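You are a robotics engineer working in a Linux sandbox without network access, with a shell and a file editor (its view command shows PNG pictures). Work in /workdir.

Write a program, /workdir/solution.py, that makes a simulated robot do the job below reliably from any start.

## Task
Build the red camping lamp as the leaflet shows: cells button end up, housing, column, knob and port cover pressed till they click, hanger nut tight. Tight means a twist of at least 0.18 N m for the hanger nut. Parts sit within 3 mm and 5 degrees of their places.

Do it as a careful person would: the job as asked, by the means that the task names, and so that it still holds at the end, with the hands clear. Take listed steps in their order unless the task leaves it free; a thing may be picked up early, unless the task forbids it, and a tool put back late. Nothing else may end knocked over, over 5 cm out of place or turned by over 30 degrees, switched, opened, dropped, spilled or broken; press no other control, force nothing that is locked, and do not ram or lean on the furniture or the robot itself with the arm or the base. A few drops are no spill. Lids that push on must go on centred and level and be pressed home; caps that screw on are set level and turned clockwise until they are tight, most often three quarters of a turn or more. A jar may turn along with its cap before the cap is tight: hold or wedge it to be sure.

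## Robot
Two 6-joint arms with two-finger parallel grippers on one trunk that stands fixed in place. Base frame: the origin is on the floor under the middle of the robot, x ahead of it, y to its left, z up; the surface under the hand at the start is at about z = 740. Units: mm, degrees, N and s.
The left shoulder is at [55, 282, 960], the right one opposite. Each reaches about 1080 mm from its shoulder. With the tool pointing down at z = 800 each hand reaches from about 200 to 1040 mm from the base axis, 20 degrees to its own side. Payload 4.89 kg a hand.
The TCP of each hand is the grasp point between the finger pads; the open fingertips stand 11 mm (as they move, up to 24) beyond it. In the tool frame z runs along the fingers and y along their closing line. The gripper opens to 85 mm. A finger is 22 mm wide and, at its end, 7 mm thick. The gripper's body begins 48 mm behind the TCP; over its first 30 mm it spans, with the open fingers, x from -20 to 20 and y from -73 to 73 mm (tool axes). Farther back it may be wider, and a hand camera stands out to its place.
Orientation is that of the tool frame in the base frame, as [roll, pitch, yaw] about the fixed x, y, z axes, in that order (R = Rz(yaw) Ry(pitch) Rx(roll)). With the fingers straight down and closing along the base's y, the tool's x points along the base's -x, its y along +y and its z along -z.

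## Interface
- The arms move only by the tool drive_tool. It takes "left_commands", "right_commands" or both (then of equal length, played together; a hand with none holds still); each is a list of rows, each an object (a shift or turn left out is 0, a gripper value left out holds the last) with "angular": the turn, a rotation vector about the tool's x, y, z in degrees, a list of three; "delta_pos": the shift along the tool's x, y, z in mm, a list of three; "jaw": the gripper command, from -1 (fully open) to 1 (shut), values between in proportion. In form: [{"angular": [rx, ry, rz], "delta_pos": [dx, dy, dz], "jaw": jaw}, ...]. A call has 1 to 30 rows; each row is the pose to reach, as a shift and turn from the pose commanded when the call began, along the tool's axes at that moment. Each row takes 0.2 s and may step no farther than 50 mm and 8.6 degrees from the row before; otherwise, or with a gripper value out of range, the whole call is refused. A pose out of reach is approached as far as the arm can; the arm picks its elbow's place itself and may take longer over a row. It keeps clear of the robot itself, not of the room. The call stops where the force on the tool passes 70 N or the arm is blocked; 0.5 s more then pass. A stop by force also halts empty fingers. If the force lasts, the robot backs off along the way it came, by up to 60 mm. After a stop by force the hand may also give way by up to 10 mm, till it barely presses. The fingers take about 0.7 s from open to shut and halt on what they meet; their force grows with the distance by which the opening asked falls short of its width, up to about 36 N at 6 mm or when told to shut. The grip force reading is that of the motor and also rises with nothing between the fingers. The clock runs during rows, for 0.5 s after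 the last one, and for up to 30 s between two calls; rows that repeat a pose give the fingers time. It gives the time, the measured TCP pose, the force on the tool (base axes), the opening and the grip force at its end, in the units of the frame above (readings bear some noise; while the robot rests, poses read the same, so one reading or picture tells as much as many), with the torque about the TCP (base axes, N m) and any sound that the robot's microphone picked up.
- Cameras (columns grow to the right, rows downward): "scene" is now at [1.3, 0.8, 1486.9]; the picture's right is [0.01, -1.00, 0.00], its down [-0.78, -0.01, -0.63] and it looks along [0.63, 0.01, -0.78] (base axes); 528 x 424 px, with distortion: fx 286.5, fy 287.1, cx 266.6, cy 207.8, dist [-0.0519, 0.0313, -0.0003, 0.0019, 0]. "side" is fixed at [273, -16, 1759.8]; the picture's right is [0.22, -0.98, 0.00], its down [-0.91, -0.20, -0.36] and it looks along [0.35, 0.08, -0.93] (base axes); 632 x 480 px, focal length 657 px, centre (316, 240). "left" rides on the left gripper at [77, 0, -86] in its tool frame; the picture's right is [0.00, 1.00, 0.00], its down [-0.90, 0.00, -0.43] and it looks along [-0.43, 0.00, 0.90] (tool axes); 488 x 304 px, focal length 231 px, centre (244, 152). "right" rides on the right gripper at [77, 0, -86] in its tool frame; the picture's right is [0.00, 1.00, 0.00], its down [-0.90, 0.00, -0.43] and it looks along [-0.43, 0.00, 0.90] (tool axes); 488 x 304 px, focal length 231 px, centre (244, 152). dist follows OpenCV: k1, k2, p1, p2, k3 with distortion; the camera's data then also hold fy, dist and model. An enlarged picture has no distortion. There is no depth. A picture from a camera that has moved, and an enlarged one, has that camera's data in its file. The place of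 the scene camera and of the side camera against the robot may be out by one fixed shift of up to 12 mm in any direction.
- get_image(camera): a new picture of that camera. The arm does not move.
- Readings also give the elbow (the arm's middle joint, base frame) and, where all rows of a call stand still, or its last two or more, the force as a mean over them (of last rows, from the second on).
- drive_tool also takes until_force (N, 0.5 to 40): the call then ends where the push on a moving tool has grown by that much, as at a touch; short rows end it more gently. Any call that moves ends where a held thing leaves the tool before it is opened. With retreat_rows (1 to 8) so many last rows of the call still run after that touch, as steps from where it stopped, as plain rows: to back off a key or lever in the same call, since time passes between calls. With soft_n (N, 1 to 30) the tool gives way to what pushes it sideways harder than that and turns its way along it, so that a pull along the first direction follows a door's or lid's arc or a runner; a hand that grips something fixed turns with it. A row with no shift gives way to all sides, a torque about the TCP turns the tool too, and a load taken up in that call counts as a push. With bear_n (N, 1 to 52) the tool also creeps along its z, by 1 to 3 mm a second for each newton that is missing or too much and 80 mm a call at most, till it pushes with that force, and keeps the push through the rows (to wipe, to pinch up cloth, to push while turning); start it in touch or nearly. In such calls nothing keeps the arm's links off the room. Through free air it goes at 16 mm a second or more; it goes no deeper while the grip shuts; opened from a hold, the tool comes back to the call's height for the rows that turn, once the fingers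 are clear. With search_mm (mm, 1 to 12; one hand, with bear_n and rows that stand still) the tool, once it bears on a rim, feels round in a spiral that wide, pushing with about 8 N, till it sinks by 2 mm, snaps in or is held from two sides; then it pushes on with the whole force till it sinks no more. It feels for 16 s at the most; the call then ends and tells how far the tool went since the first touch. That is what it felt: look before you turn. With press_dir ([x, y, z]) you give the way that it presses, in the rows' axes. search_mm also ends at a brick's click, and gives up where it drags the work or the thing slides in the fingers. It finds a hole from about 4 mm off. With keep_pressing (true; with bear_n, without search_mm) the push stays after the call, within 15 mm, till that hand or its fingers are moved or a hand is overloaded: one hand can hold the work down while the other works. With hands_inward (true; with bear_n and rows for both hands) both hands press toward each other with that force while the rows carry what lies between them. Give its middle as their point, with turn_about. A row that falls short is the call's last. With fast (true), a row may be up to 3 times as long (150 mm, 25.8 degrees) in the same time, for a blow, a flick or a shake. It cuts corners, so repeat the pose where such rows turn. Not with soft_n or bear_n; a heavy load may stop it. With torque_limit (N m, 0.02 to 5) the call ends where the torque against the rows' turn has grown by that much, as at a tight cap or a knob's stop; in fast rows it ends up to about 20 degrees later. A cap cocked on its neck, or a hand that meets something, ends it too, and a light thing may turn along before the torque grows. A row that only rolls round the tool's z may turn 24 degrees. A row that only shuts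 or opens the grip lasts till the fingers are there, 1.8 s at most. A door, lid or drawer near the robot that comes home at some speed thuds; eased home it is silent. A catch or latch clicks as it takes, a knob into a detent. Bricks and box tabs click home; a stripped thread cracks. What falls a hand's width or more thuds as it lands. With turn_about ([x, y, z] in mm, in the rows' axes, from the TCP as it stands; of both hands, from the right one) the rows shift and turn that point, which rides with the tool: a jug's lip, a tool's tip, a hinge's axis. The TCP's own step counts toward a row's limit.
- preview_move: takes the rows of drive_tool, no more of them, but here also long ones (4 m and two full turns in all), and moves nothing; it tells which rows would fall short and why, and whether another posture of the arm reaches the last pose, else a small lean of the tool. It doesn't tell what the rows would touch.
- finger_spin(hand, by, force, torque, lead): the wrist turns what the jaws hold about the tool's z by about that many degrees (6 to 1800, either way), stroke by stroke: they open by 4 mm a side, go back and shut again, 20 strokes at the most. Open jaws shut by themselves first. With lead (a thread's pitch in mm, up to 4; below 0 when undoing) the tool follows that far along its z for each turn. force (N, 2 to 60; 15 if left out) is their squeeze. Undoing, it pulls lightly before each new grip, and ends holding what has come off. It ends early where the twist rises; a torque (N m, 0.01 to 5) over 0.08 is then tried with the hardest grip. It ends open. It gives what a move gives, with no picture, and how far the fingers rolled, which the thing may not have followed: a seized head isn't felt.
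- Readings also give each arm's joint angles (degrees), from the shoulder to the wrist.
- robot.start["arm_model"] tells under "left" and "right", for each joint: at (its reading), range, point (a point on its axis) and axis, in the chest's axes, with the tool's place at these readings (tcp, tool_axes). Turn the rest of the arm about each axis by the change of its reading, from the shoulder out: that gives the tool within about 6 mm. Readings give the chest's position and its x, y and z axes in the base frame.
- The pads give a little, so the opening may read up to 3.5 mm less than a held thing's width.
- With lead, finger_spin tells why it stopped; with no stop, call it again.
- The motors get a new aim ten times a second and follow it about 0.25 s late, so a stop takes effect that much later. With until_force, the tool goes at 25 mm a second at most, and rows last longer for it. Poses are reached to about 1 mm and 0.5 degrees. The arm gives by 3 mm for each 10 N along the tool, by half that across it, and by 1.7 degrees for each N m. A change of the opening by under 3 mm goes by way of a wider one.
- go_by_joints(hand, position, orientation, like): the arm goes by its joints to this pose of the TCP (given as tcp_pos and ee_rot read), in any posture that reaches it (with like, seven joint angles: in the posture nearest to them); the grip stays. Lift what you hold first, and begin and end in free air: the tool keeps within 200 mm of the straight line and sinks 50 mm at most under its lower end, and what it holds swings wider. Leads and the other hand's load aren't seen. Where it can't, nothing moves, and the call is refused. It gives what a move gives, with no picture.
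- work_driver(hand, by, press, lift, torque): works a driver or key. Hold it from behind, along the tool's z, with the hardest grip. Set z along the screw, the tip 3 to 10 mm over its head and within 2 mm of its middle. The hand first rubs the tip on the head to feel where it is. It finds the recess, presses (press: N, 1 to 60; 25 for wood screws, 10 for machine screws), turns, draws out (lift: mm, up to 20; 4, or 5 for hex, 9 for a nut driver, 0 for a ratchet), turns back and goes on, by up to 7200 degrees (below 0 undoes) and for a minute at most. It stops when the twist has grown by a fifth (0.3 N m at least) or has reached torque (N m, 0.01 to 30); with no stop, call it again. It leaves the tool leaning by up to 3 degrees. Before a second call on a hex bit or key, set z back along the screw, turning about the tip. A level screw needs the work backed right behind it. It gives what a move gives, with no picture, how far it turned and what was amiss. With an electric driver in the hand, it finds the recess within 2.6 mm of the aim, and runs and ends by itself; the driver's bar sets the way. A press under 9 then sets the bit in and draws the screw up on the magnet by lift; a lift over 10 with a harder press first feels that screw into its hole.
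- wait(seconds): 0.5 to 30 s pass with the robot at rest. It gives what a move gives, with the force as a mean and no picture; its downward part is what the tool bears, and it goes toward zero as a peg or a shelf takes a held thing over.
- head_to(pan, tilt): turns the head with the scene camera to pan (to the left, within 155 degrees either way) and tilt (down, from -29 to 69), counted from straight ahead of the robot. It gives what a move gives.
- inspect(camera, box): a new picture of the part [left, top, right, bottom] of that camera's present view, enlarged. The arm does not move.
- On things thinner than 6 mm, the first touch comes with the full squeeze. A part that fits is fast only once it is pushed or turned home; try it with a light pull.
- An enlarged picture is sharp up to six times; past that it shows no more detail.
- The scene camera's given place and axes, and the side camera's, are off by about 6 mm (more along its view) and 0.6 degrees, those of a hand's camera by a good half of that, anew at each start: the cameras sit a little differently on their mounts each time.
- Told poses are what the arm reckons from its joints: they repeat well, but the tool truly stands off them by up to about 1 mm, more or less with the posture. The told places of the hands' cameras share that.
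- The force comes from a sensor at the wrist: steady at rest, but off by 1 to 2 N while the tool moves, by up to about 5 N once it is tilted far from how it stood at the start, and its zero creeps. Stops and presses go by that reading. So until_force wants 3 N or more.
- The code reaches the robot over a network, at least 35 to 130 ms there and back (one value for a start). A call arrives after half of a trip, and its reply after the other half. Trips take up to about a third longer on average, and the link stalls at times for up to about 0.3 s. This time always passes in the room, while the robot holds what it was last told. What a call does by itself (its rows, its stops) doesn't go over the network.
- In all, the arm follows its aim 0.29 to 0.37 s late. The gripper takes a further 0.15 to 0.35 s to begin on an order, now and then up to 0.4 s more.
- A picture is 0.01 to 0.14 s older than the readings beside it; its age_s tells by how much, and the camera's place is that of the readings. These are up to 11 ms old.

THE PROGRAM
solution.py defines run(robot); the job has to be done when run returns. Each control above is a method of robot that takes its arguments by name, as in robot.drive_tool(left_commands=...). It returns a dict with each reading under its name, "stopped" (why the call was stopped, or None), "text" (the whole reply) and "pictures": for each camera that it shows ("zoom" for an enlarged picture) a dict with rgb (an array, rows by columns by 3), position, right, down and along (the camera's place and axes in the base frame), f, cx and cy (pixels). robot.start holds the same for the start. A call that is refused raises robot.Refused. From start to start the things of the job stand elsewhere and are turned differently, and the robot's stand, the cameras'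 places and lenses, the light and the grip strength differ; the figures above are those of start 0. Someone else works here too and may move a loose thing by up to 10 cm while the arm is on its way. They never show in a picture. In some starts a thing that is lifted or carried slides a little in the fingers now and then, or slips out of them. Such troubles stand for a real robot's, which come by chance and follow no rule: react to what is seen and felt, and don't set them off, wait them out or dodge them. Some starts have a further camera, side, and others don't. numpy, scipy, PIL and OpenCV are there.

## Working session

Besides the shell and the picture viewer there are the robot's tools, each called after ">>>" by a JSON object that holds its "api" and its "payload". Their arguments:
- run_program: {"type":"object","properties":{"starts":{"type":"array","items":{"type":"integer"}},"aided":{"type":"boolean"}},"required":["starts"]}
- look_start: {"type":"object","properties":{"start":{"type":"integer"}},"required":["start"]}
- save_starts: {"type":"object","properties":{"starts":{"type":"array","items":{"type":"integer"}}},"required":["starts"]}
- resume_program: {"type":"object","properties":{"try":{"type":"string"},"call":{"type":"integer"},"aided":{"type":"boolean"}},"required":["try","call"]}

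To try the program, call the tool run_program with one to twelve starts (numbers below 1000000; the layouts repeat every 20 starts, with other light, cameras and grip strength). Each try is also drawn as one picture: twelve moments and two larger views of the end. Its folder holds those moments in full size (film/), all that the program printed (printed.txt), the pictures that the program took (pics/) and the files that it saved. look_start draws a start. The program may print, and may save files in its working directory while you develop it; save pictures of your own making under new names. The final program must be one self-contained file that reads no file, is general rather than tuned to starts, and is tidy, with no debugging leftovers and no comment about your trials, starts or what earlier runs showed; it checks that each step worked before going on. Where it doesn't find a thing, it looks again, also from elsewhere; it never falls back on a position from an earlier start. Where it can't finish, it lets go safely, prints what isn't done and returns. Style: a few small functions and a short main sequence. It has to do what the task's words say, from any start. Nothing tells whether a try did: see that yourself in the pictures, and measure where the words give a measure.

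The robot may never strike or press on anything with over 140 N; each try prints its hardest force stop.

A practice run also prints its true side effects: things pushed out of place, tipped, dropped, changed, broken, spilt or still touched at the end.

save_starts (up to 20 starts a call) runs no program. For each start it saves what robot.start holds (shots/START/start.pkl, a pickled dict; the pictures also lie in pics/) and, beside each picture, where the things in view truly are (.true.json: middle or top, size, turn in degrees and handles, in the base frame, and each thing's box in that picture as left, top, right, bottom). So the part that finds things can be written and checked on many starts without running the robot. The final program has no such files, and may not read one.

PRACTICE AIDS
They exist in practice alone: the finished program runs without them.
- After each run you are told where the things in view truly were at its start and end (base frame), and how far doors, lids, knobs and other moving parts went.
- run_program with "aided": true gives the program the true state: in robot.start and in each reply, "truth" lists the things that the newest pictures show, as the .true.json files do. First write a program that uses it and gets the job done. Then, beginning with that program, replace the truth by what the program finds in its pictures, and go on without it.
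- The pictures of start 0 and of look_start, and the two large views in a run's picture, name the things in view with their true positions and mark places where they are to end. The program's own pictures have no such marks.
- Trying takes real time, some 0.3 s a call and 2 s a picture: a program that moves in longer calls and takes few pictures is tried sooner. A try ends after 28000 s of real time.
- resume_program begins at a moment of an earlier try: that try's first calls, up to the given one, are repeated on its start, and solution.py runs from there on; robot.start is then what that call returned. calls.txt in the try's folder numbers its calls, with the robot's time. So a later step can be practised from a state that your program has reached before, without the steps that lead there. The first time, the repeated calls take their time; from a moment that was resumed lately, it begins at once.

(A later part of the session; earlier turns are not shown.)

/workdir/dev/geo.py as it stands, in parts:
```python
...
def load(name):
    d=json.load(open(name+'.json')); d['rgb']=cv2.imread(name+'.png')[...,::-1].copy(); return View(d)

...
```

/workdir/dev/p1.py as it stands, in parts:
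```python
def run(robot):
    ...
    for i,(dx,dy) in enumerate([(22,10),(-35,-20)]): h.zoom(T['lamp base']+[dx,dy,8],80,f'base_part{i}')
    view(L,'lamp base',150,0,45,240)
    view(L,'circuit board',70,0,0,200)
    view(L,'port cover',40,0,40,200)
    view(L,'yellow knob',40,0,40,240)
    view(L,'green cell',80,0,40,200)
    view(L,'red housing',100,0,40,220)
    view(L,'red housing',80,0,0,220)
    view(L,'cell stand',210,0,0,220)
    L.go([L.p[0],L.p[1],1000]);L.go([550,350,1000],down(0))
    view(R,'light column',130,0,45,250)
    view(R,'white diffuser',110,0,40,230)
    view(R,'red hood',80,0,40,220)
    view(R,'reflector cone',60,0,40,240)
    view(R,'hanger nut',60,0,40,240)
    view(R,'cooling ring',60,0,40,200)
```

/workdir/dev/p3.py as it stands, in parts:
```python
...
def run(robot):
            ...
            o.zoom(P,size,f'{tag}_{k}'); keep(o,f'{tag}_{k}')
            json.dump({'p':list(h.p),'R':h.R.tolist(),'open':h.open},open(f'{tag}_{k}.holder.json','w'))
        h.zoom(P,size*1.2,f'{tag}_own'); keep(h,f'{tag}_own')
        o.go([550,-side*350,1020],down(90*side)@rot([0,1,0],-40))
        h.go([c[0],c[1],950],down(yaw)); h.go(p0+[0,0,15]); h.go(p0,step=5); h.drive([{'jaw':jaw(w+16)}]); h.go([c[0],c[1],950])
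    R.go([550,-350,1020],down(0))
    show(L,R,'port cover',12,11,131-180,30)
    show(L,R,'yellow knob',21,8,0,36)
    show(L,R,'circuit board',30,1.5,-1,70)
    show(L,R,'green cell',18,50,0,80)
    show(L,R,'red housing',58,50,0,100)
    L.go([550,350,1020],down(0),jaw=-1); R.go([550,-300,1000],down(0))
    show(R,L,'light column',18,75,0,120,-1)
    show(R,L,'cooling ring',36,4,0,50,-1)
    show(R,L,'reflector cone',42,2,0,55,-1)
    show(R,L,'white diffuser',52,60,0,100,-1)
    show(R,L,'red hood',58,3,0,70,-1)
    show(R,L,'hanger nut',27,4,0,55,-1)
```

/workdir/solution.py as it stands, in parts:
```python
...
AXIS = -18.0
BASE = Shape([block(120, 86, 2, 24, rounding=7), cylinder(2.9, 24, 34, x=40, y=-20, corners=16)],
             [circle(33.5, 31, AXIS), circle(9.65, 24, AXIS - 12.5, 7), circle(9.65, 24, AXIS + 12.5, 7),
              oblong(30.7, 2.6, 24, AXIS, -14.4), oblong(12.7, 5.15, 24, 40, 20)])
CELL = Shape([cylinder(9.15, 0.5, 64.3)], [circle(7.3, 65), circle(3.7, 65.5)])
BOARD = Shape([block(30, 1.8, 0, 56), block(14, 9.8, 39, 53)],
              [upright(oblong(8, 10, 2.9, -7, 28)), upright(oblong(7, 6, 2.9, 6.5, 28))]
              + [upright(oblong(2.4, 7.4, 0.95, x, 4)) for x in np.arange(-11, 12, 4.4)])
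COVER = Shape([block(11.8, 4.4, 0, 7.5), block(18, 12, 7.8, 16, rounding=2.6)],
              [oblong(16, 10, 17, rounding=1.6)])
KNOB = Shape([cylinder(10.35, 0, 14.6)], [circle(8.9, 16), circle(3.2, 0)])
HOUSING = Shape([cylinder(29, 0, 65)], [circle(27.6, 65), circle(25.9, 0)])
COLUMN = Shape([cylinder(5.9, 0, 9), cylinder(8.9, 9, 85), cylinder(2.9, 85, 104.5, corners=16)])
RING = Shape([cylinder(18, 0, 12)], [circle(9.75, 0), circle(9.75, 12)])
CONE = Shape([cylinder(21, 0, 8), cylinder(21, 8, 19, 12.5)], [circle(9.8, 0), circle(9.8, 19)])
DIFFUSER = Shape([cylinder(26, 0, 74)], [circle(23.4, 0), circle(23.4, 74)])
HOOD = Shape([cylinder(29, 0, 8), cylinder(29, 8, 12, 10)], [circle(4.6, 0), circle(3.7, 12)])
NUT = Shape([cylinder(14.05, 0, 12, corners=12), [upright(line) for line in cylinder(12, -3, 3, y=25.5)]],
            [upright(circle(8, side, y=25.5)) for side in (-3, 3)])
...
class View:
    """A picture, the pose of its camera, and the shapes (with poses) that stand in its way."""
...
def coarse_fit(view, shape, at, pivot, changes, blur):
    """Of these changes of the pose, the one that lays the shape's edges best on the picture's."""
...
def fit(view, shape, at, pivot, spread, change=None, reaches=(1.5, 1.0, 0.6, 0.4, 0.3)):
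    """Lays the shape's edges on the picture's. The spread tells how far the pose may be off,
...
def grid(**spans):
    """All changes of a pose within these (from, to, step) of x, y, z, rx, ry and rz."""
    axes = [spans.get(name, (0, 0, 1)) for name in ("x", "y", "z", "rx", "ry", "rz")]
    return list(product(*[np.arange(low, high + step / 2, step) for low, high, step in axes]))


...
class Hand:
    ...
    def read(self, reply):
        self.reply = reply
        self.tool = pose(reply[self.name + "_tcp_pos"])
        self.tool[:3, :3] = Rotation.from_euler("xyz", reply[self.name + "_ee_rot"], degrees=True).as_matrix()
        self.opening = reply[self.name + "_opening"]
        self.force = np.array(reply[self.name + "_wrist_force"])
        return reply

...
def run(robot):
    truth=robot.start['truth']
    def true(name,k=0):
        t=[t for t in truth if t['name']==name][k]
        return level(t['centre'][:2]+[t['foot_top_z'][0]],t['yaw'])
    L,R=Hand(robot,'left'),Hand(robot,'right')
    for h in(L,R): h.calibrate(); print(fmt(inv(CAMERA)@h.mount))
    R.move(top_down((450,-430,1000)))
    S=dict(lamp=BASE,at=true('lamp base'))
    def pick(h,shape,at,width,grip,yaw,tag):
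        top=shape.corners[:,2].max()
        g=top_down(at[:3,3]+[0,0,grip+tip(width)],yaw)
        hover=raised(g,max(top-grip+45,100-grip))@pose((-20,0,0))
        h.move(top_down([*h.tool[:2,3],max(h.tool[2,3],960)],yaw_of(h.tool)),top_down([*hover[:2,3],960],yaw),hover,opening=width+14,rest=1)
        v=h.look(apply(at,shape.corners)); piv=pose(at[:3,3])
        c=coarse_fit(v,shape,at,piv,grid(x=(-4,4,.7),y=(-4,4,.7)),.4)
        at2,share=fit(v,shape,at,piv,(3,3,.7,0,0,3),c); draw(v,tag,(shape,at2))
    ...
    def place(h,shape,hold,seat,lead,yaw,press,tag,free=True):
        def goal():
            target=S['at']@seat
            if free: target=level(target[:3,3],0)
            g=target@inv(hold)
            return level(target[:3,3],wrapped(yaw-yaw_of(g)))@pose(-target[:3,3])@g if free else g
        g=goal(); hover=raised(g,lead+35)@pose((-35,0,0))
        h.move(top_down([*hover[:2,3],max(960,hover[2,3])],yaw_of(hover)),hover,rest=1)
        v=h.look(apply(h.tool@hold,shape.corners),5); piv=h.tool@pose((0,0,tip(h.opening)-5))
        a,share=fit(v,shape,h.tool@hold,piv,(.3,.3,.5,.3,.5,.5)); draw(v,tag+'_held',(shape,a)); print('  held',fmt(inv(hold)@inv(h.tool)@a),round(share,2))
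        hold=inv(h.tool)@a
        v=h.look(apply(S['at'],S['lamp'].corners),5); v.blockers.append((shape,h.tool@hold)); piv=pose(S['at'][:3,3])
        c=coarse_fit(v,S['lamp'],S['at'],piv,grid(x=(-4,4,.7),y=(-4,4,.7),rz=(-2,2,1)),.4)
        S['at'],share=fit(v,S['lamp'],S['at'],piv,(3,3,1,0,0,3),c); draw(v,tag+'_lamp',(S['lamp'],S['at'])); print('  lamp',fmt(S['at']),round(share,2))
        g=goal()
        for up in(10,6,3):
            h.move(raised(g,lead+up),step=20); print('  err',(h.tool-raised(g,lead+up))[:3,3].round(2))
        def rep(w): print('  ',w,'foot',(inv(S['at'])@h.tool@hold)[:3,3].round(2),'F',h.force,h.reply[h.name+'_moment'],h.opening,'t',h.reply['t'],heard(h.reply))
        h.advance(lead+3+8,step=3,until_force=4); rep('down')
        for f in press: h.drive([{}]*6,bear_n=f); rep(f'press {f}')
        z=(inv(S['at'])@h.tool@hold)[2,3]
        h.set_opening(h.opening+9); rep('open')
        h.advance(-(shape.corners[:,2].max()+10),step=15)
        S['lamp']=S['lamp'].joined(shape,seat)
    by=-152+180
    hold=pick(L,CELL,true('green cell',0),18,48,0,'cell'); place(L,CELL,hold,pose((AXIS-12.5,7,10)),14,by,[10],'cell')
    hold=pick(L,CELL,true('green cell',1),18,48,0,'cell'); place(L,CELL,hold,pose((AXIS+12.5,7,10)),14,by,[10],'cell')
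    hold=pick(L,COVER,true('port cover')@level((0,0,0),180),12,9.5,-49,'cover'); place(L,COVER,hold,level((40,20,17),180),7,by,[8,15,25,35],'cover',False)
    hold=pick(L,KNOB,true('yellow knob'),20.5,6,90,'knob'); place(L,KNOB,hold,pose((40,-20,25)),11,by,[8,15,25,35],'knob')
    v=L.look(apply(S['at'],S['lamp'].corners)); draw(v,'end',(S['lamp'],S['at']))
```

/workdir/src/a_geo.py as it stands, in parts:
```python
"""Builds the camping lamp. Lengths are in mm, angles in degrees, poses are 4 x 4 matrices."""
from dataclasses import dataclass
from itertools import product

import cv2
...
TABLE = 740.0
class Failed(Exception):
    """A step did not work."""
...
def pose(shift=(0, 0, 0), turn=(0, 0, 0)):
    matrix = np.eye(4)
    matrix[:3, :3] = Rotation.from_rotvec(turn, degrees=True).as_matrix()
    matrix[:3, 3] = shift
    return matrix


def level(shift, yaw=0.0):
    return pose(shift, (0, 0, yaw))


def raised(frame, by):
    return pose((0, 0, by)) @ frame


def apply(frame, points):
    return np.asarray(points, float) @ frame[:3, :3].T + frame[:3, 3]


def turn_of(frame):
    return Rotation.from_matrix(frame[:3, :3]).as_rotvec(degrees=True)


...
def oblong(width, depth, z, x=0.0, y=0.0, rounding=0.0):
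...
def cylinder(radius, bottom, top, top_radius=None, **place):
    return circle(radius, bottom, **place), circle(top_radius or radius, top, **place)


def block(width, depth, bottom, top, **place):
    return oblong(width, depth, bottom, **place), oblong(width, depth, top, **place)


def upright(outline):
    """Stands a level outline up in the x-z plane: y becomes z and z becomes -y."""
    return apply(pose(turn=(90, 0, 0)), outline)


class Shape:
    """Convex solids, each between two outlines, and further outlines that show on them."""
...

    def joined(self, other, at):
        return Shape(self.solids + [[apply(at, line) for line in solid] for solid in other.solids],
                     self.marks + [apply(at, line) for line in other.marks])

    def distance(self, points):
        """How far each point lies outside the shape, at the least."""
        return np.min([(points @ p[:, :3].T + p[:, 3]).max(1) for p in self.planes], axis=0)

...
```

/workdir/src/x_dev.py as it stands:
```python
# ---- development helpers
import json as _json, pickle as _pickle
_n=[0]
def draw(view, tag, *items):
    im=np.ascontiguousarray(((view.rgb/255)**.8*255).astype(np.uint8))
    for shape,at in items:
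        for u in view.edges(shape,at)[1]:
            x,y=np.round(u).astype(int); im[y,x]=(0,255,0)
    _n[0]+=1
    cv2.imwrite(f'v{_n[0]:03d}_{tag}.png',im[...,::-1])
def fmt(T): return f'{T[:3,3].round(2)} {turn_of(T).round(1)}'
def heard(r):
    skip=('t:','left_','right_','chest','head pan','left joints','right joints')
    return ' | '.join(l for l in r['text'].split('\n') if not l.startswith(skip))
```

View /workdir/pics/a.png

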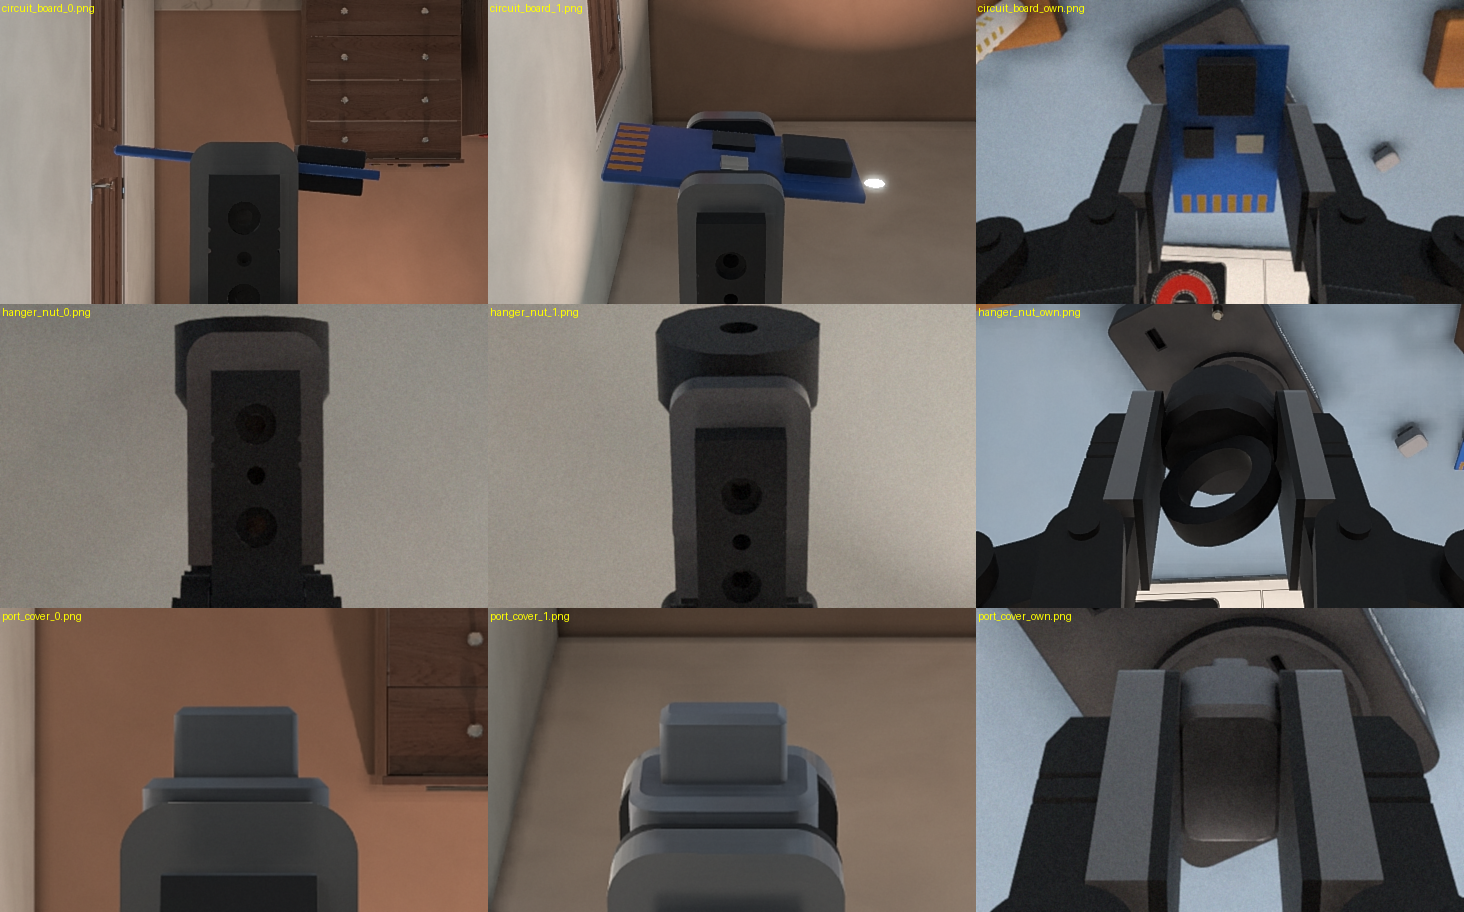

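```bash
cd /workdir
python3 - <<'E'
import re
s=open('src/a_geo.py').read()
s=s.replace("from dataclasses import dataclass\n","from dataclasses import dataclass\nfrom functools import cached_property, lru_cache\n")
s=s.replace('''    def joined(self, other, at):''','''    @cached_property
    def points(self):
        """Points along all edges of the solids."""
        lines = [(line, np.roll(line, -1, 0)) for solid in self.solids for line in solid] + self.solids
        return np.vstack([np.linspace(start, end, int(norm(end - start, axis=1).max() / 6) + 2).reshape(-1, 3)
                          for start, end in lines])

    def joined(self, other, at):''')
s+='''def gap(shape, at, others):
    """The least distance from the shape to any of the others (shapes with poses), up to 50 mm."""
    least = 50.0
    corners = apply(at, shape.corners)
    for other, frame in others:
        box = apply(frame, other.corners)
        if max((box.min(0) - corners.max(0)).max(), (corners.min(0) - box.max(0)).max()) < least:
            least = min(least, other.distance(apply(inv(frame) @ at, shape.points)).min(),
                        shape.distance(apply(inv(at) @ frame, other.points)).min())
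    return least


'''
open('src/a_geo.py','w').write(s)
E
cat > src/d_hand.py <<'E'
# ---------------------------------------------------------------- the hands

DOWN = pose(turn=(0, 180, 0))
CAMERA = pose((77, 0, -86), (0, -25.57, 0)) @ pose(turn=(0, 0, 90))


def tip(opening):
    """How far the fingertips stand beyond the TCP."""
    return np.sqrt(57.5 ** 2 - (opening / 2 - 5.65) ** 2) - 33.65


def pads(opening):
    outline = np.vstack([oblong(22, 37.4, 0, rounding=5)[:10], oblong(22, 37.4, 0)[2:]])
    faces = [(-opening / 2 - 6.7, -opening / 2 - 0.1), (opening / 2 + 0.1, opening / 2 + 6.7)]
    return Shape([[upright(outline + [0, tip(opening) - 18.7, face]) for face in pair] for pair in faces])


@lru_cache(None)
def fingers(opening):
    """The pads with what carries them."""
    backs = [block(15, 8, -50, tip(opening) - 5, y=side * (opening / 2 + 10)) for side in (-1, 1)]
    links = [block(36, 36, -60, tip(opening) - 38, y=side * (opening / 2 + 18)) for side in (-1, 1)]
    return Shape(pads(opening).solids + backs + links)


@lru_cache(None)
def gripper(opening):
    """The whole hand, with its camera and the wrist."""
    return Shape(fingers(opening).solids + [block(40, 146, -78, -48), block(152, 76, -150, -70, x=19),
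                                            cylinder(48, -300, -150, corners=12)])


def top_down(place, yaw=0.0):
    return level(place, yaw) @ DOWN


def axes_of(picture):
    frame = pose(picture["position"])
    frame[:3, :3] = Rotation.from_matrix(np.c_[picture["right"], picture["down"], picture["along"]]).as_matrix()
    return frame


def between(start, end, step):
    """Poses from after the start to the end, at most so many mm and 8 degrees apart."""
    change = inv(start) @ end
    shift, turn = change[:3, 3], turn_of(change)
    count = int(max(norm(shift) / step, norm(turn) / 8)) + 1
    return [start @ pose(shift * k / count, turn * k / count) for k in range(1, count + 1)]


def jaw_for(opening):
    return float(np.clip(1 - (opening + 0.3) / 42.6, -1, 1)) if opening else 1.0


class Hand:
    def __init__(self, robot, name):
        self.robot, self.name = robot, name
        self.side = 1 if name == "left" else -1
        self.shoulder = np.add(robot.start["chest position"], robot.start["arm_model"][name]["point"][0])
        self.home = top_down((400, 450 * self.side, 1000))
        self.mount = CAMERA
        self.part = self.hold = None
        self.read(robot.start)

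    def read(self, reply):
        self.reply = reply
        self.tool = pose(reply[self.name + "_tcp_pos"])
        self.tool[:3, :3] = Rotation.from_euler("xyz", reply[self.name + "_ee_rot"], degrees=True).as_matrix()
        self.opening = reply[self.name + "_opening"]
        self.force = np.array(reply[self.name + "_wrist_force"])
        return reply

    def posture(self, tool):
        """For a pose of the tool: the arm's stretch, the sine of the wrist's bend and the last joint's angle."""
        wrist = apply(tool, (0, 0, -242)) - self.shoulder
        heading = np.arctan2(wrist[1], wrist[0]) + self.side * np.arcsin(min(1, 133 / norm(wrist[:2])))
        across = np.array([-np.sin(heading), np.cos(heading), 0])
        link = np.cross(tool[:3, 2], across)
        stretch = norm(wrist + self.side * 133 * across - 100 * link / norm(link))
        return stretch, norm(link), np.degrees(np.arctan2(link @ tool[:3, 1], -link @ tool[:3, 0]))

    def reaches(self, tool):
        stretch, bend, roll = self.posture(tool)
        return 220 < stretch < 805 and bend > 0.4 and abs(roll) < 170

    def swing(self, start, end):
        """Poses from the start to the end, along which the last joint turns evenly."""
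        first, last = self.posture(start)[2], self.posture(end)[2]
        count = int(max(norm(end[:3, 3] - start[:3, 3]) / 44, abs(last - first) / 6.5,
                        norm(end[:3, 2] - start[:3, 2]) * 13)) + 1
        path = [start]
        for share in np.arange(1, count + 1) / count:
            mixed = start + share * (end - start)
            lean = Rotation.align_vectors([mixed[:3, 2]], [path[-1][:3, 2]])[0]
            tool = pose(mixed[:3, 3])
            tool[:3, :3] = lean.as_matrix() @ path[-1][:3, :3]
            path.append(tool @ level((0, 0, 0), first + share * (last - first) - self.posture(tool)[2]))
        return path[1:]

    def drive(self, rows, **options):
        return self.read(self.robot.drive_tool(**{self.name + "_commands": rows}, **options))

    def move(self, *goals, step=45, opening=None, rest=0, **options):
        """Goes through these poses in straight lines. Tells why it was stopped, if it was."""
        path = [self.tool]
        for goal in goals:
            path += between(path[-1], goal, step)
        path = path[1:] + [path[-1]] * rest
        jaw = {} if opening is None else {"jaw": jaw_for(opening)}
        origin = self.tool
        for first in range(0, len(path), 20):
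            changes = [inv(origin) @ goal for goal in path[first:first + 20]]
            rows = [{"delta_pos": list(c[:3, 3]), "angular": list(turn_of(c)), **jaw} for c in changes]
            if self.drive(rows, **options)["stopped"]:
                return self.reply["stopped"]
            origin = origin @ changes[-1]
        return None

    def advance(self, by, step=10, **options):
        """Goes along the tool's z."""
        return self.move(self.tool @ pose((0, 0, by)), step=step, **options)

    def set_opening(self, opening):
        self.drive([{"jaw": jaw_for(opening)}])

    def look(self, points, margin=8.0, blockers=None):
        """A picture from the hand's camera, enlarged to these points and a margin round them."""
        local = apply(inv(self.tool @ self.mount), points)
        pixels = local[:, :2] / local[:, 2:].clip(20) * 231 + [244, 152]
        border = 231 * margin / local[:, 2].clip(20).min()
        low, high = (pixels.min(0) - border).clip(0, [448, 264]), (pixels.max(0) + border).clip(40, [488, 304])
        picture = self.robot.inspect(camera=self.name, box=[int(v) for v in (*low, *high)])["pictures"]["zoom"]
        self.tool[:3, :3] = axes_of(picture)[:3, :3] @ CAMERA[:3, :3].T
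        blockers = [(fingers(round(self.opening, 1)), self.tool)] if blockers is None else blockers
        return View(picture, self.tool @ self.mount, blockers)

    def calibrate(self):
        """Finds how the camera truly sits on the hand, from the open fingers in its picture."""
        shape = pads(self.opening)
        view = self.look(apply(self.tool, shape.corners), 7, [])
        span = (-7, 7, 1)
        change = coarse_fit(view, shape, self.tool, view.camera, grid(x=span, y=span, z=(-6, 6, 2)), 0.5)
        seen, share = fit(view, shape, self.tool, view.camera, (4, 4, 4, 0.3, 0.3, 0.3), change)
        if share < 0.5:
            raise Failed(f"the {self.name} camera doesn't see its fingers")
        self.mount = inv(seen) @ view.camera


E
cat > dev/e2.py <<'E'
STEPS=__STEPS__
LEAFLET=Shape([(oblong(420,193,0),oblong(420,10,265,y=30))])
CSTAND=Shape([block(200,50,0,22)]); LSTAND=Shape([block(50,50,0,16)])
@dataclass(eq=False)
class Part:
    name:str; shape:Shape; seat:np.ndarray; width:float; grip:float; entry:float; press:tuple=(); round:bool=True; at:object=None; roll:float=0
def run(robot):
    L,R=Hand(robot,'left'),Hand(robot,'right')
    for h in(L,R):
        h.move(*h.swing(h.tool,top_down([*h.tool[:2,3],max(1000,h.tool[2,3])])),opening=85); h.move(*h.swing(h.tool,h.home),rest=2); h.calibrate(); print(fmt(inv(CAMERA)@h.mount))
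    truth=robot.get_image(camera='scene')['truth']
    def true(name,k=0):
        ts=[t for t in truth+robot.start['truth'] if t['name']==name]
        t=ts[k]
        return level(t['centre'][:2]+[t['foot_top_z'][0]],t['yaw'])
    H=__H__; FL=H+61
    P=[Part('green cell',CELL,pose((AXIS-12.5,7,5.5)),18.3,48,19,(8,)),Part('green cell',CELL,pose((AXIS+12.5,7,5.5)),18.3,48,19,(8,)),
       Part('circuit board',BOARD,pose((AXIS,-14.4,14)),30,40,10,(6,12),False,roll=90),
       Part('port cover',COVER,pose((40,20,17)),12,10,7,(6,12,20,30),False),Part('yellow knob',KNOB,pose((40,-20,25)),20.4,7,11,(6,12,20,30)),
       Part('red housing',HOUSING,pose((AXIS,0,H)),57.5,42,50,(6,12,20,30,40)),Part('light column',COLUMN,pose((AXIS,0,FL-9)),17.6,58,9,(6,12,20,30)),
       Part('cooling ring',RING,pose((AXIS,0,FL)),36,5,96),Part('reflector cone',CONE,pose((AXIS,0,FL+12)),40.7,2,84),
       Part('white diffuser',DIFFUSER,pose((AXIS,0,FL)),51.9,52,96,(6,)),Part('red hood',HOOD,pose((AXIS,0,FL+74)),58,2,22,(6,)),
       Part('hanger nut',NUT,pose((AXIS,0,FL+86)),27.2,3,10,(5,))]
    for i,p in enumerate(P):
        if i>=STEPS[0]: p.at=true(p.name,1 if i==1 else 0)
    if STEPS[0]<=2:
        t=[t for t in truth if t['name']=='circuit board'][0]; print(t)
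        P[2].at=level(t['centre'][:2]+[743.8],t['yaw'])@pose(turn=(__BT__,0,0))@pose((0,0,-28))
    S=dict(lamp=BASE,at=true('lamp base'))
    for p in P[:STEPS[0]]: S['lamp']=S['lamp'].joined(p.shape,p.seat)
    fixed=[(LEAFLET,true('leaflet')@level((0,0,0),0)),(CSTAND,true('cell stand')),(LSTAND,true('column stand'))]
    def others(*skip): return fixed+[(S['lamp'],S['at'])]+[(p.shape,p.at) for p in P if p.at is not None and p not in skip]
    def travel(h,goal,opening=None):
        shape=gripper(85 if h.part is None else round(h.opening))
        if h.part: shape=shape.joined(h.part.shape,h.hold)
        low=shape.corners[:,2].max()
        for height,via in product((130,190,250,300),(False,True)):
            z=TABLE+height+low
            ends=[raised(t,max(0,z-t[2,3])) for t in (h.tool,goal)]
            stops=[ends[0]]+[top_down((480,200*h.side,z))]*via+[ends[1]]
            path=[q for a,b in zip(stops,stops[1:]) for q in h.swing(a,b)]
            if all(h.reaches(q) for q in path) and all(gap(shape,q,others(h.part))>12 for q in path):
                st=h.move(ends[0],*path,goal,opening=opening,rest=1)
                if st: raise Failed(st)
                return
        raise Failed('no way')
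    def best(h,goals,opening,obst):
        ok=[g for g in goals if h.reaches(g) and h.reaches(raised(g,100))]
        sc=[min(12,gap(gripper(round(opening)),g,obst))-abs(h.posture(g)[2])/60 for g in ok]
        print('  gap',np.round(max(sc),1),'of',len(ok))
        return ok[int(np.argmax(sc))]
    def rep(h,w): print('  ',w,'foot',(inv(S['at'])@h.tool@h.hold)[:3,3].round(2),'F',h.force,h.reply[h.name+'_moment'],h.opening,'t',h.reply['t'],heard(h.reply))
    def pick(h,p,grasps):
        g=best(h,[p.at@q for q in grasps],p.width+12,others(p)); rel=inv(p.at)@g
        top=apply(p.at,p.shape.corners)[:,2].max()
        hover=raised(g,max(top+40,830)+tip(p.width)-g[2,3])
        travel(h,hover,p.width+12)
        v=h.look(apply(p.at,p.shape.corners)); piv=pose(apply(p.at,p.shape.corners.mean(0)))
        c=coarse_fit(v,p.shape,p.at,piv,grid(x=(-4,4,.7),y=(-4,4,.7)),.4)
        p.at,share=fit(v,p.shape,p.at,piv,(3,3,.5,0,0,3),c); draw(v,p.name.split()[-1],(p.shape,p.at))
        print(p.name,'seen',fmt(p.at),round(share,2))
        if share<.6: raise Failed('not seen')
        g=p.at@rel
        h.move(raised(g,top+6+tip(p.width)-g[2,3]),rest=1); st=h.move(g,step=5,until_force=5); h.set_opening(0)
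        h.part,h.hold=p,inv(h.tool)@p.at; print('  grip',st,h.opening,fmt(h.hold),h.force)
        if abs(h.opening-p.width)>1.5: raise Failed('grip')
        p.at=None; h.advance(-25)
    def tops(p): return [top_down((0,0,p.grip+tip(p.width)),p.roll+a) for a in (range(0,360,15 if p.name!='hanger nut' else 30) if p.round else (0,180))]
    def see_held(h,spread=(.4,.3,.5,.3,.5,.5)):
        p=h.part
        v=h.look(apply(h.tool@h.hold,p.shape.corners),5); piv=h.tool@pose((0,0,tip(h.opening)-5))
        a,share=fit(v,p.shape,h.tool@h.hold,piv,spread); draw(v,p.name.split()[-1]+'_held',(p.shape,a)); print('  held',fmt(inv(h.tool)@a@inv(h.hold)),'foot',(inv(h.tool)@a)[:3,3].round(2),round(share,2))
        h.hold=inv(h.tool)@a
    def board(A,B,p):
        rel=pose((0,0,26))@pose(turn=(-__BT__,0,0))
        c=p.at@rel
        pick(A,p,[rel@top_down((0,0,741.2+tip(30)-c[2,3]),a) for a in (90,270)])
        print('  A camera toward', (inv(A.hold)[:3,0]).round(2))
        gB=top_down((0,-3,p.grip+tip(p.width)),90)
        if gB[1,0]>0: gB=gB@level((0,0,0),180)
        zA=inv(A.hold)[:3,2]; zB=gB[:3,2]
        s=np.sqrt(.5); want=[(0,-s*A.side,-s),(0,s*A.side,-s)]
        M=pose((560,0,1000)); M[:3,:3]=Rotation.align_vectors(want,[zA,zB])[0].as_matrix(); M=M@pose((0,0,-35))
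        print('  posture',A.posture(M@inv(A.hold)),B.posture(M@gB))
        travel(A,M@inv(A.hold)); see_held(A,(1,.3,1,1,2,1))
        at=A.tool@A.hold
        travel(B,at@gB@pose((0,0,-45)),p.width+14)
        v=B.look(apply(at,p.shape.corners)); v.blockers.append((fingers(round(A.opening)),A.tool))
        a,share=fit(v,p.shape,at,at@pose((0,0,35)),(1.5,1.5,1.5,.5,.5,.5)); draw(v,'hand',(p.shape,a),(pads(A.opening),A.tool)); print('  offer',fmt(inv(at)@a),share)
        B.move(a@gB@pose((0,0,-20)),rest=1); st=B.move(a@gB,step=5,until_force=5); B.set_opening(0); print('  take',st,B.opening,B.force,B.reply[A.name+'_wrist_force'])
        B.part,B.hold=p,inv(B.tool)@a; A.part=None
        A.read(B.reply); A.set_opening(p.width+14); A.advance(-70,step=20); travel(A,A.home)
        B.read(A.reply); see_held(B,(1,.3,1,.5,1.5,1.5))
    def mount(h,p):
        seats=[p.seat@level((0,0,0),a) for a in (range(0,360,10) if p.round else (0,180) if p.shape is COVER else (0,))]
        g=best(h,[S['at']@s@inv(h.hold) for s in seats],p.width+6,others(p) if p.shape not in(RING,CONE) else fixed); seat=inv(S['at'])@g@h.hold
        def goal(up): return raised(S['at']@seat@inv(h.hold),up)
        travel(h,goal(p.entry+25))
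        see_held(h)
        v=h.look(apply(S['at'],S['lamp'].corners),5); v.blockers.append((p.shape,h.tool@h.hold)); piv=pose(S['at'][:3,3])
        c=coarse_fit(v,S['lamp'],S['at'],piv,grid(x=(-4,4,.7),y=(-4,4,.7),rz=(-2,2,1)),.4)
        S['at'],share=fit(v,S['lamp'],S['at'],piv,(3,3,1,0,0,3),c); draw(v,p.name.split()[-1]+'_lamp',(S['lamp'],S['at'])); print('  lamp',fmt(S['at']),round(share,2))
        if share<.5: raise Failed('lamp')
        for up in(10,6,3):
            h.move(goal(p.entry+up),step=20,rest=2); print('  err',(h.tool-goal(p.entry+up))[:3,3].round(2),turn_of(inv(h.tool)@goal(0)).round(2))
        depth=p.entry+3+6
        if p.shape in(RING,CONE): depth=3+(p.grip+tip(p.width)+48)-2
        h.advance(depth,step=4,until_force=4); rep(h,'down')
        for f in p.press: h.drive([{}]*6,bear_n=f); rep(h,f'press {f}')
        if p.shape is NUT: return
        h.set_opening(h.opening+7); rep(h,'open')
        h.part=None
        h.advance(-(p.shape.corners[:,2].max()-p.grip+25 if p.shape not in(RING,CONE) else 90),step=15)
        S['lamp']=S['lamp'].joined(p.shape,seat)
        v=h.look(apply(S['at'],S['lamp'].corners),5); draw(v,p.name.split()[-1]+'_done',(S['lamp'],S['at']))
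    for i in range(*STEPS):
        p=P[i]; print('STEP',i,p.name)
        h,o=(L,R) if p.at[1,3]>0 else (R,L)
        travel(o,o.home) if norm(o.tool[:3,3]-o.home[:3,3])>20 else None
        if p.shape is BOARD: board(h,o,p); h=o
        else: pick(h,p,tops(p))
        mount(h,p)
    if not h.part: travel(h,h.home); robot.get_image(camera='scene')
E
cat > mk.sh <<'E'
#!/bin/bash
# mk.sh experiment.py key=value ...
f=$1; shift
cat src/[a-d]_*.py src/x_dev.py $f > solution.py
for kv in "$@"; do sed -i "s/__${kv%%=*}__/${kv#*=}/g" solution.py; done
python3 -c "import solution"
E
chmod +x mk.sh; ./mk.sh dev/e2.py "STEPS=(0,5)" H=24 BT=84
python3 - <<'E'
import sys; sys.path.insert(0,'.')
from solution import *
import json,cv2
t=[t for t in json.load(open('shots/0/pics/000_scene.true.json'))['things'] if t['name']=='circuit board'][0]
d='runs/006_start20/'
import glob
print(glob.glob(d+'cl_circ*png'))
for f in glob.glob(d+'cl_circ*png')[:1]:
    cam=json.load(open(f[:-4]+'.json')); cam['rgb']=cv2.imread(f)[...,::-1]
    v=View(cam,axes_of(cam))
    at=level(t['centre'][:2]+[743.8],t['yaw'])@pose(turn=(84,0,0))@pose((0,0,-28))
    print(at.round(2))
    import os; os.chdir('pics'); draw(v,'b',(BOARD,at))
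E
```

```text
['runs/006_start20/cl_circuit_board_3.png']
[[-2.0000e-02  1.0000e-01 -9.9000e-01  7.2884e+02]
 [-1.0000e+00 -0.0000e+00  2.0000e-02  1.7751e+02]
 [ 0.0000e+00  9.9000e-01  1.0000e-01  7.4087e+02]
 [ 0.0000e+00  0.0000e+00  0.0000e+00  1.0000e+00]]
```

View /workdir/pics/v001_b.png

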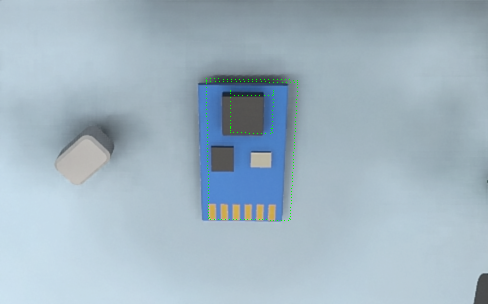

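```bash
cd /workdir && sed -i "s/level(t\['centre'\]\[:2\]+\[743.8\],t\['yaw'\])/level(t['centre'][:2]+[743.8],t['yaw']+180)/; s/pose(turn=(-__BT__,0,0))/pose(turn=(84,0,0))/; s/__BT__/-84/" dev/e2.py && ./mk.sh dev/e2.py "STEPS=(0,5)" H=24 && cat > dev/fake.py <<'E'
"""A kinematic stand-in for the robot, to catch plain errors before a run."""
import pickle, json, numpy as np
from scipy.spatial.transform import Rotation
class Fake:
    class Refused(Exception): pass
    def __init__(s,k=0):
        s.start=pickle.load(open(f'/workdir/shots/{k}/start.pkl','rb'))
        s.start['truth']=json.load(open(f'/workdir/shots/{k}/pics/000_scene.true.json'))['things']
        s.r=dict(s.start); s.n=0
    def T(s,h):
        T=np.eye(4); T[:3,3]=s.r[h+'_tcp_pos']; T[:3,:3]=Rotation.from_euler('xyz',s.r[h+'_ee_rot'],degrees=True).as_matrix(); return T
    def drive_tool(s,left_commands=None,right_commands=None,**o):
        s.r=dict(s.r); s.n+=1
        for h,rows in(('left',left_commands),('right',right_commands)):
            if not rows: continue
            assert len(rows)<=30
            T=s.T(h); last=np.eye(4)
            for row in rows:
                C=np.eye(4); C[:3,3]=row.get('delta_pos',(0,0,0)); C[:3,:3]=Rotation.from_rotvec(row.get('angular',(0,0,0)),degrees=True).as_matrix()
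                d=np.linalg.inv(last)@C; last=C
                assert np.linalg.norm(d[:3,3])<=50 and np.degrees(Rotation.from_matrix(d[:3,:3]).magnitude())<=8.6
                if 'jaw' in row: s.r[h+'_opening']=max(0,42.1-42.7*row['jaw']) if row['jaw']<1 else s.r[h+'_opening']-12
            T=T@C; s.r[h+'_tcp_pos']=list(T[:3,3]); s.r[h+'_ee_rot']=list(Rotation.from_matrix(T[:3,:3]).as_euler('xyz',degrees=True))
        s.r['t']+=.2*len(rows or left_commands)+.5; s.r['text']=''
        return s.r
    def get_image(s,camera): return s.r
    def inspect(s,camera,box):
        import solution
        C=s.T(camera)@solution.CAMERA
        return dict(pictures=dict(zoom=dict(rgb=np.zeros((304,488,3),np.uint8),position=C[:3,3],right=C[:3,0],down=C[:3,1],along=C[:3,2],f=231,cx=244,cy=152)))
E
cat > dev/t_fake.py <<'E'
import sys; sys.path[:0]=['/workdir','/workdir/dev']
import solution as S, fake, numpy as np
S.fit=lambda v,s,at,*a,**k:(at,1.); S.coarse_fit=lambda *a:np.zeros(6); S.draw=lambda *a:None
r=fake.Fake(); S.run(r); print(r.n,r.r['t'])
E
time python3 dev/t_fake.py | grep -v -E "err|press|held|lamp"
```

```text
[-0. -0.  0.] [ 0. -0.  0.]
[ 0. -0.  0.] [ 0. -0.  0.]
{'name': 'circuit board', 'centre': [701.0, 178.0, 744.0], 'size': [30.0, 10.0, 56.0], 'yaw': -91.0, 'tilt': 84, 'foot_top_z': [736.0, 752.0], 'box': [218, 178, 229, 190]}
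STEP 0 green cell
  gap 12.0 of 23
green cell seen [813. 394. 740.] [  0.   0. -39.] 1.0
  grip None 18.071830985915497 [ 0.   -0.   71.74] [-68.9 166.3   0. ] [0. 0. 0.]
  gap 11.9 of 34
   down foot [-30.5   7.   -0.5] F [0. 0. 0.] [0.0, 0.0, 0.0] 18.071830985915497 t 22.200000000000006 
   open foot [-30.5   7.   -0.5] F [0. 0. 0.] [0.0, 0.0, 0.0] 24.83138927461483 t 24.600000000000005 
STEP 1 green cell
  gap 11.9 of 22
green cell seen [711. 277. 740.] [  0.   0. 140.] 1.0
  grip None 18.071830985915497 [-0.    0.   71.74] [166.3  68.9  -0. ] [0. 0. 0.]
  gap 5.3 of 34
   down foot [-5.5  7.  -0.5] F [0. 0. 0.] [0.0, 0.0, 0.0] 18.071830985915497 t 40.90000000000001 
   open foot [-5.5  7.  -0.5] F [0. 0. 0.] [0.0, 0.0, 0.0] 24.83138927461483 t 43.30000000000002 
STEP 2 circuit board
  gap 8.2 of 1
circuit board seen [728.84 177.51 740.87] [-65.3 -64.1  71.2] 1.0
  grip None 29.799295774647888 [-25.86  -0.    23.41] [73.7 73.7 66.3] [0. 0. 0.]
  A camera toward [-0.    0.1   0.99]
  posture (np.float64(487.00225660331836), np.float64(0.7551913139300298), np.float64(-105.41856904621002)) (np.float64(494.47287055567824), np.float64(0.755902168812934), np.float64(105.86716534884002))
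  offer [0. 0. 0.] [-0. -0.  0.] 1.0
  take None 31.803990610328633 [0. 0. 0.] [0.0, 0.0, 0.0]
  gap 2.9 of 1
   down foot [-18.  -14.4   8. ] F [0. 0. 0.] [0.0, 0.0, 0.0] 31.803990610328633 t 80.0 
   open foot [-18.  -14.4   8. ] F [0. 0. 0.] [0.0, 0.0, 0.0] 38.5957840155172 t 84.10000000000001 
STEP 3 port cover
  gap 11.4 of 2
port cover seen [696. 125. 740.] [  0.   0. 131.] 1.0
  grip None 11.757042253521128 [ 0.    0.   33.85] [-180.    0.    0.] [0. 0. 0.]
  gap 2.1 of 2
   down foot [40. 20. 11.] F [0. 0. 0.] [0.0, 0.0, 0.0] 11.757042253521128 t 107.69999999999997 
   open foot [40. 20. 11.] F [0. 0. 0.] [0.0, 0.0, 0.0] 18.50177709449184 t 115.19999999999999 
STEP 4 yellow knob
  gap 11.9 of 23
yellow knob seen [661. 279. 740.] [  0.   0. 146.] 1.0
  grip None 20.176760563380277 [ 0.    0.   30.67] [-173.9  -46.6    0. ] [0. 0. 0.]
  gap 8.2 of 34
   down foot [ 40. -20.  19.] F [0. 0. 0.] [0.0, 0.0, 0.0] 20.176760563380277 t 131.69999999999993 
   open foot [ 40. -20.  19.] F [0. 0. 0.] [0.0, 0.0, 0.0] 26.941260001322487 t 139.19999999999987 
90 143.99999999999986
real	0m1.185s
user	0m1.315s
sys	0m0.076s
```

>>> {"api": "run_program", "payload": {"starts": [0], "aided": true}}

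```text
start 0: the program ran to its end; ended at 180 s after 117 calls; force stops 0; side effects: none; picture: runs/008_start0/film.png
truly, at the start (base frame, mm): lamp base middle [639.0, 0.0, 758.0], turned -152.0 degrees; green cell middle [813.0, 394.0, 773.0], turned -39.0 degrees; green cell middle [711.0, 277.0, 773.0], turned 140.0 degrees; circuit board middle [701.0, 178.0, 744.0], turned -91.0 degrees; cooling ring middle [517.0, 62.0, 746.0], turned 0.0 degrees; reflector cone middle [797.0, -286.0, 749.0], turned -136.0 degrees; white diffuser middle [661.0, -252.0, 777.0], turned -47.0 degrees; red hood middle [704.0, -381.0, 746.0], turned 93.0 degrees; red housing middle [585.0, 418.0, 772.0], turned -70.0 degrees; yellow knob middle [661.0, 279.0, 748.0], turned 146.0 degrees; port cover middle [696.0, 125.0, 748.0], turned 131.0 degrees; light column middle [574.0, -135.0, 799.0], turned -80.0 degrees; hanger nut middle [855.0, -185.0, 759.0], turned 112.0 degrees; cell stand middle [605.0, 245.0, 751.0], turned -90.0 degrees; column stand middle [574.0, -135.0, 748.0], turned -80.0 degrees; leaflet middle [896.0, 69.0, 873.0], turned -94.0 degrees
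truly, at the end (base frame, mm): lamp base middle [640.0, 0.0, 758.0], turned -151.0 degrees; green cell middle [670.0, 8.0, 779.0], turned -72.0 degrees; green cell middle [648.0, -4.0, 779.0], turned 169.0 degrees; circuit board middle [649.0, 21.0, 778.0], turned 29.0 degrees; cooling ring middle [517.0, 62.0, 746.0], turned 0.0 degrees; reflector cone middle [797.0, -286.0, 749.0], turned -136.0 degrees; white diffuser middle [661.0, -252.0, 777.0], turned -47.0 degrees; red hood middle [704.0, -381.0, 746.0], turned 93.0 degrees; red housing middle [585.0, 418.0, 772.0], turned -70.0 degrees; yellow knob middle [595.0, -1.0, 774.0], turned 127.0 degrees; port cover middle [614.0, -36.0, 768.0], turned -152.0 degrees; light column middle [574.0, -135.0, 799.0], turned -80.0 degrees; hanger nut middle [855.0, -185.0, 759.0], turned 112.0 degrees; cell stand middle [605.0, 245.0, 751.0], turned -90.0 degrees; column stand middle [574.0, -135.0, 748.0], turned -80.0 degrees
 [-0.09, 0.18, 0.01] 30.0 t 105.6 
   open foot [-18.32 -14.12   8.62] F [ 0.1 -0.5 -0.1] [0.07, 0.0, 0.01] 37.7 t 107.8 
STEP 3 port cover
  gap 11.4 of 2
port cover seen [696.08 125.06 740.46] [ -0.    0.  131.1] 0.97
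  grip None 12.0 [ 3.400e-01 -2.000e-02  3.354e+01] [179.8  -0.3   0. ] [0.3 0.7 0.2]
  gap 1.8 of 2
  held [ 0.04  0.05 -0.79] [-0.  -0.6  0.1] foot [ 0.05  0.04 32.75] 0.92
  lamp [6.3956e+02 3.7000e-01 7.4132e+02] [   0.    -0.  -151.9] 0.73
  err [0.19 0.68 0.23] [ 0.12 -0.24  0.51]
  err [ 0.29 -0.42  0.33] [-0.18  0.16  0.01]
  err [-0.61 -0.12 -0.37] [-0.18  0.16  0.01]
   down foot [40.13 19.92 18.83] F [-0.4  0.6  1.3] [-0.06, -0.1, 0.0] 12.0 t 136.0 heard: snap | stopped in row 5 (left hand): the force on the tool changed by as much as was asked; the commanded pose now lies on the row's line, as far along as the tool got
   press 6 foot [40.13 19.92 18.83] F [-1.5  1.2  7.3] [0.04, 0.01, 0.0] 12.0 t 138.0 
   press 12 foot [40.09 20.11 18.83] F [-3.   1.7 11.8] [0.07, -0.01, 0.0] 12.0 t 139.9 
   press 20 foot [40.09 20.11 18.83] F [-5.1  3.5 20.3] [0.08, 0.06, 0.0] 12.0 t 141.8 
   press 30 foot [39.98 20.17 18.43] F [-4.8  4.7 28.9] [0.11, 0.02, 0.01] 12.0 t 143.7 
   open foot [40.02 20.03 18.43] F [-1.1  0.1 -0.3] [-0.01, -0.16, 0.01] 18.8 t 145.5 
STEP 4 yellow knob
  gap 11.9 of 23
yellow knob seen [660.3  279.2  743.44] [  0.    0.  147.4] 0.97
  grip None 20.9 [ 0.63 -0.49 31.36] [-173.5  -46.8   -0.3] [0.6 0.7 2.2]
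  gap 8.8 of 34
  held [-0.17  0.26  0.49] [-0.5  0.8  0. ] foot [9.100e-01 2.000e-02 3.184e+01] 0.95
  lamp [6.3923e+02 2.0000e-02 7.4115e+02] [   0.    -0.  -151.7] 0.74
  err [-0.33 -0.39  0.4 ] [ 0.07 -0.11  0.35]
  err [ 0.77 -0.19  0.2 ] [ 0.06 -0.11 -0.25]
  err [-0.23  0.91 -0.1 ] [-0.44  0.09 -0.15]
   down foot [ 40.32 -20.73  36.5 ] F [-1.6  0.6 -1.2] [-0.08, -0.02, 0.0] 20.9 t 165.0 stopped in row 3 (left hand): the force on the tool changed by as much as was asked; the commanded pose now lies on the row's line, as far along as the tool got
   press 6 foot [ 40.59 -20.99  27.9 ] F [-3.5  1.   5.2] [0.07, 0.29, 0.02] 20.9 t 166.9 heard: snap
   press 12 foot [ 40.51 -20.98  27.9 ] F [-5.4  2.4 11.9] [0.03, 0.25, 0.02] 20.9 t 168.8 
   press 20 foot [ 40.43 -20.81  27.9 ] F [-7.8  3.7 20.1] [0.11, 0.24, 0.02] 20.9 t 170.8 
   press 30 foot [ 40.45 -20.68  27.8 ] F [-9.9  5.7 28.7] [0.04, 0.29, 0.03] 20.9 t 172.7 
   open foot [ 40.36 -20.72  27.9 ] F [-0.1  0.7  0. ] [-0.1, -0.01, 0.01] 28.4 t 174.9
```

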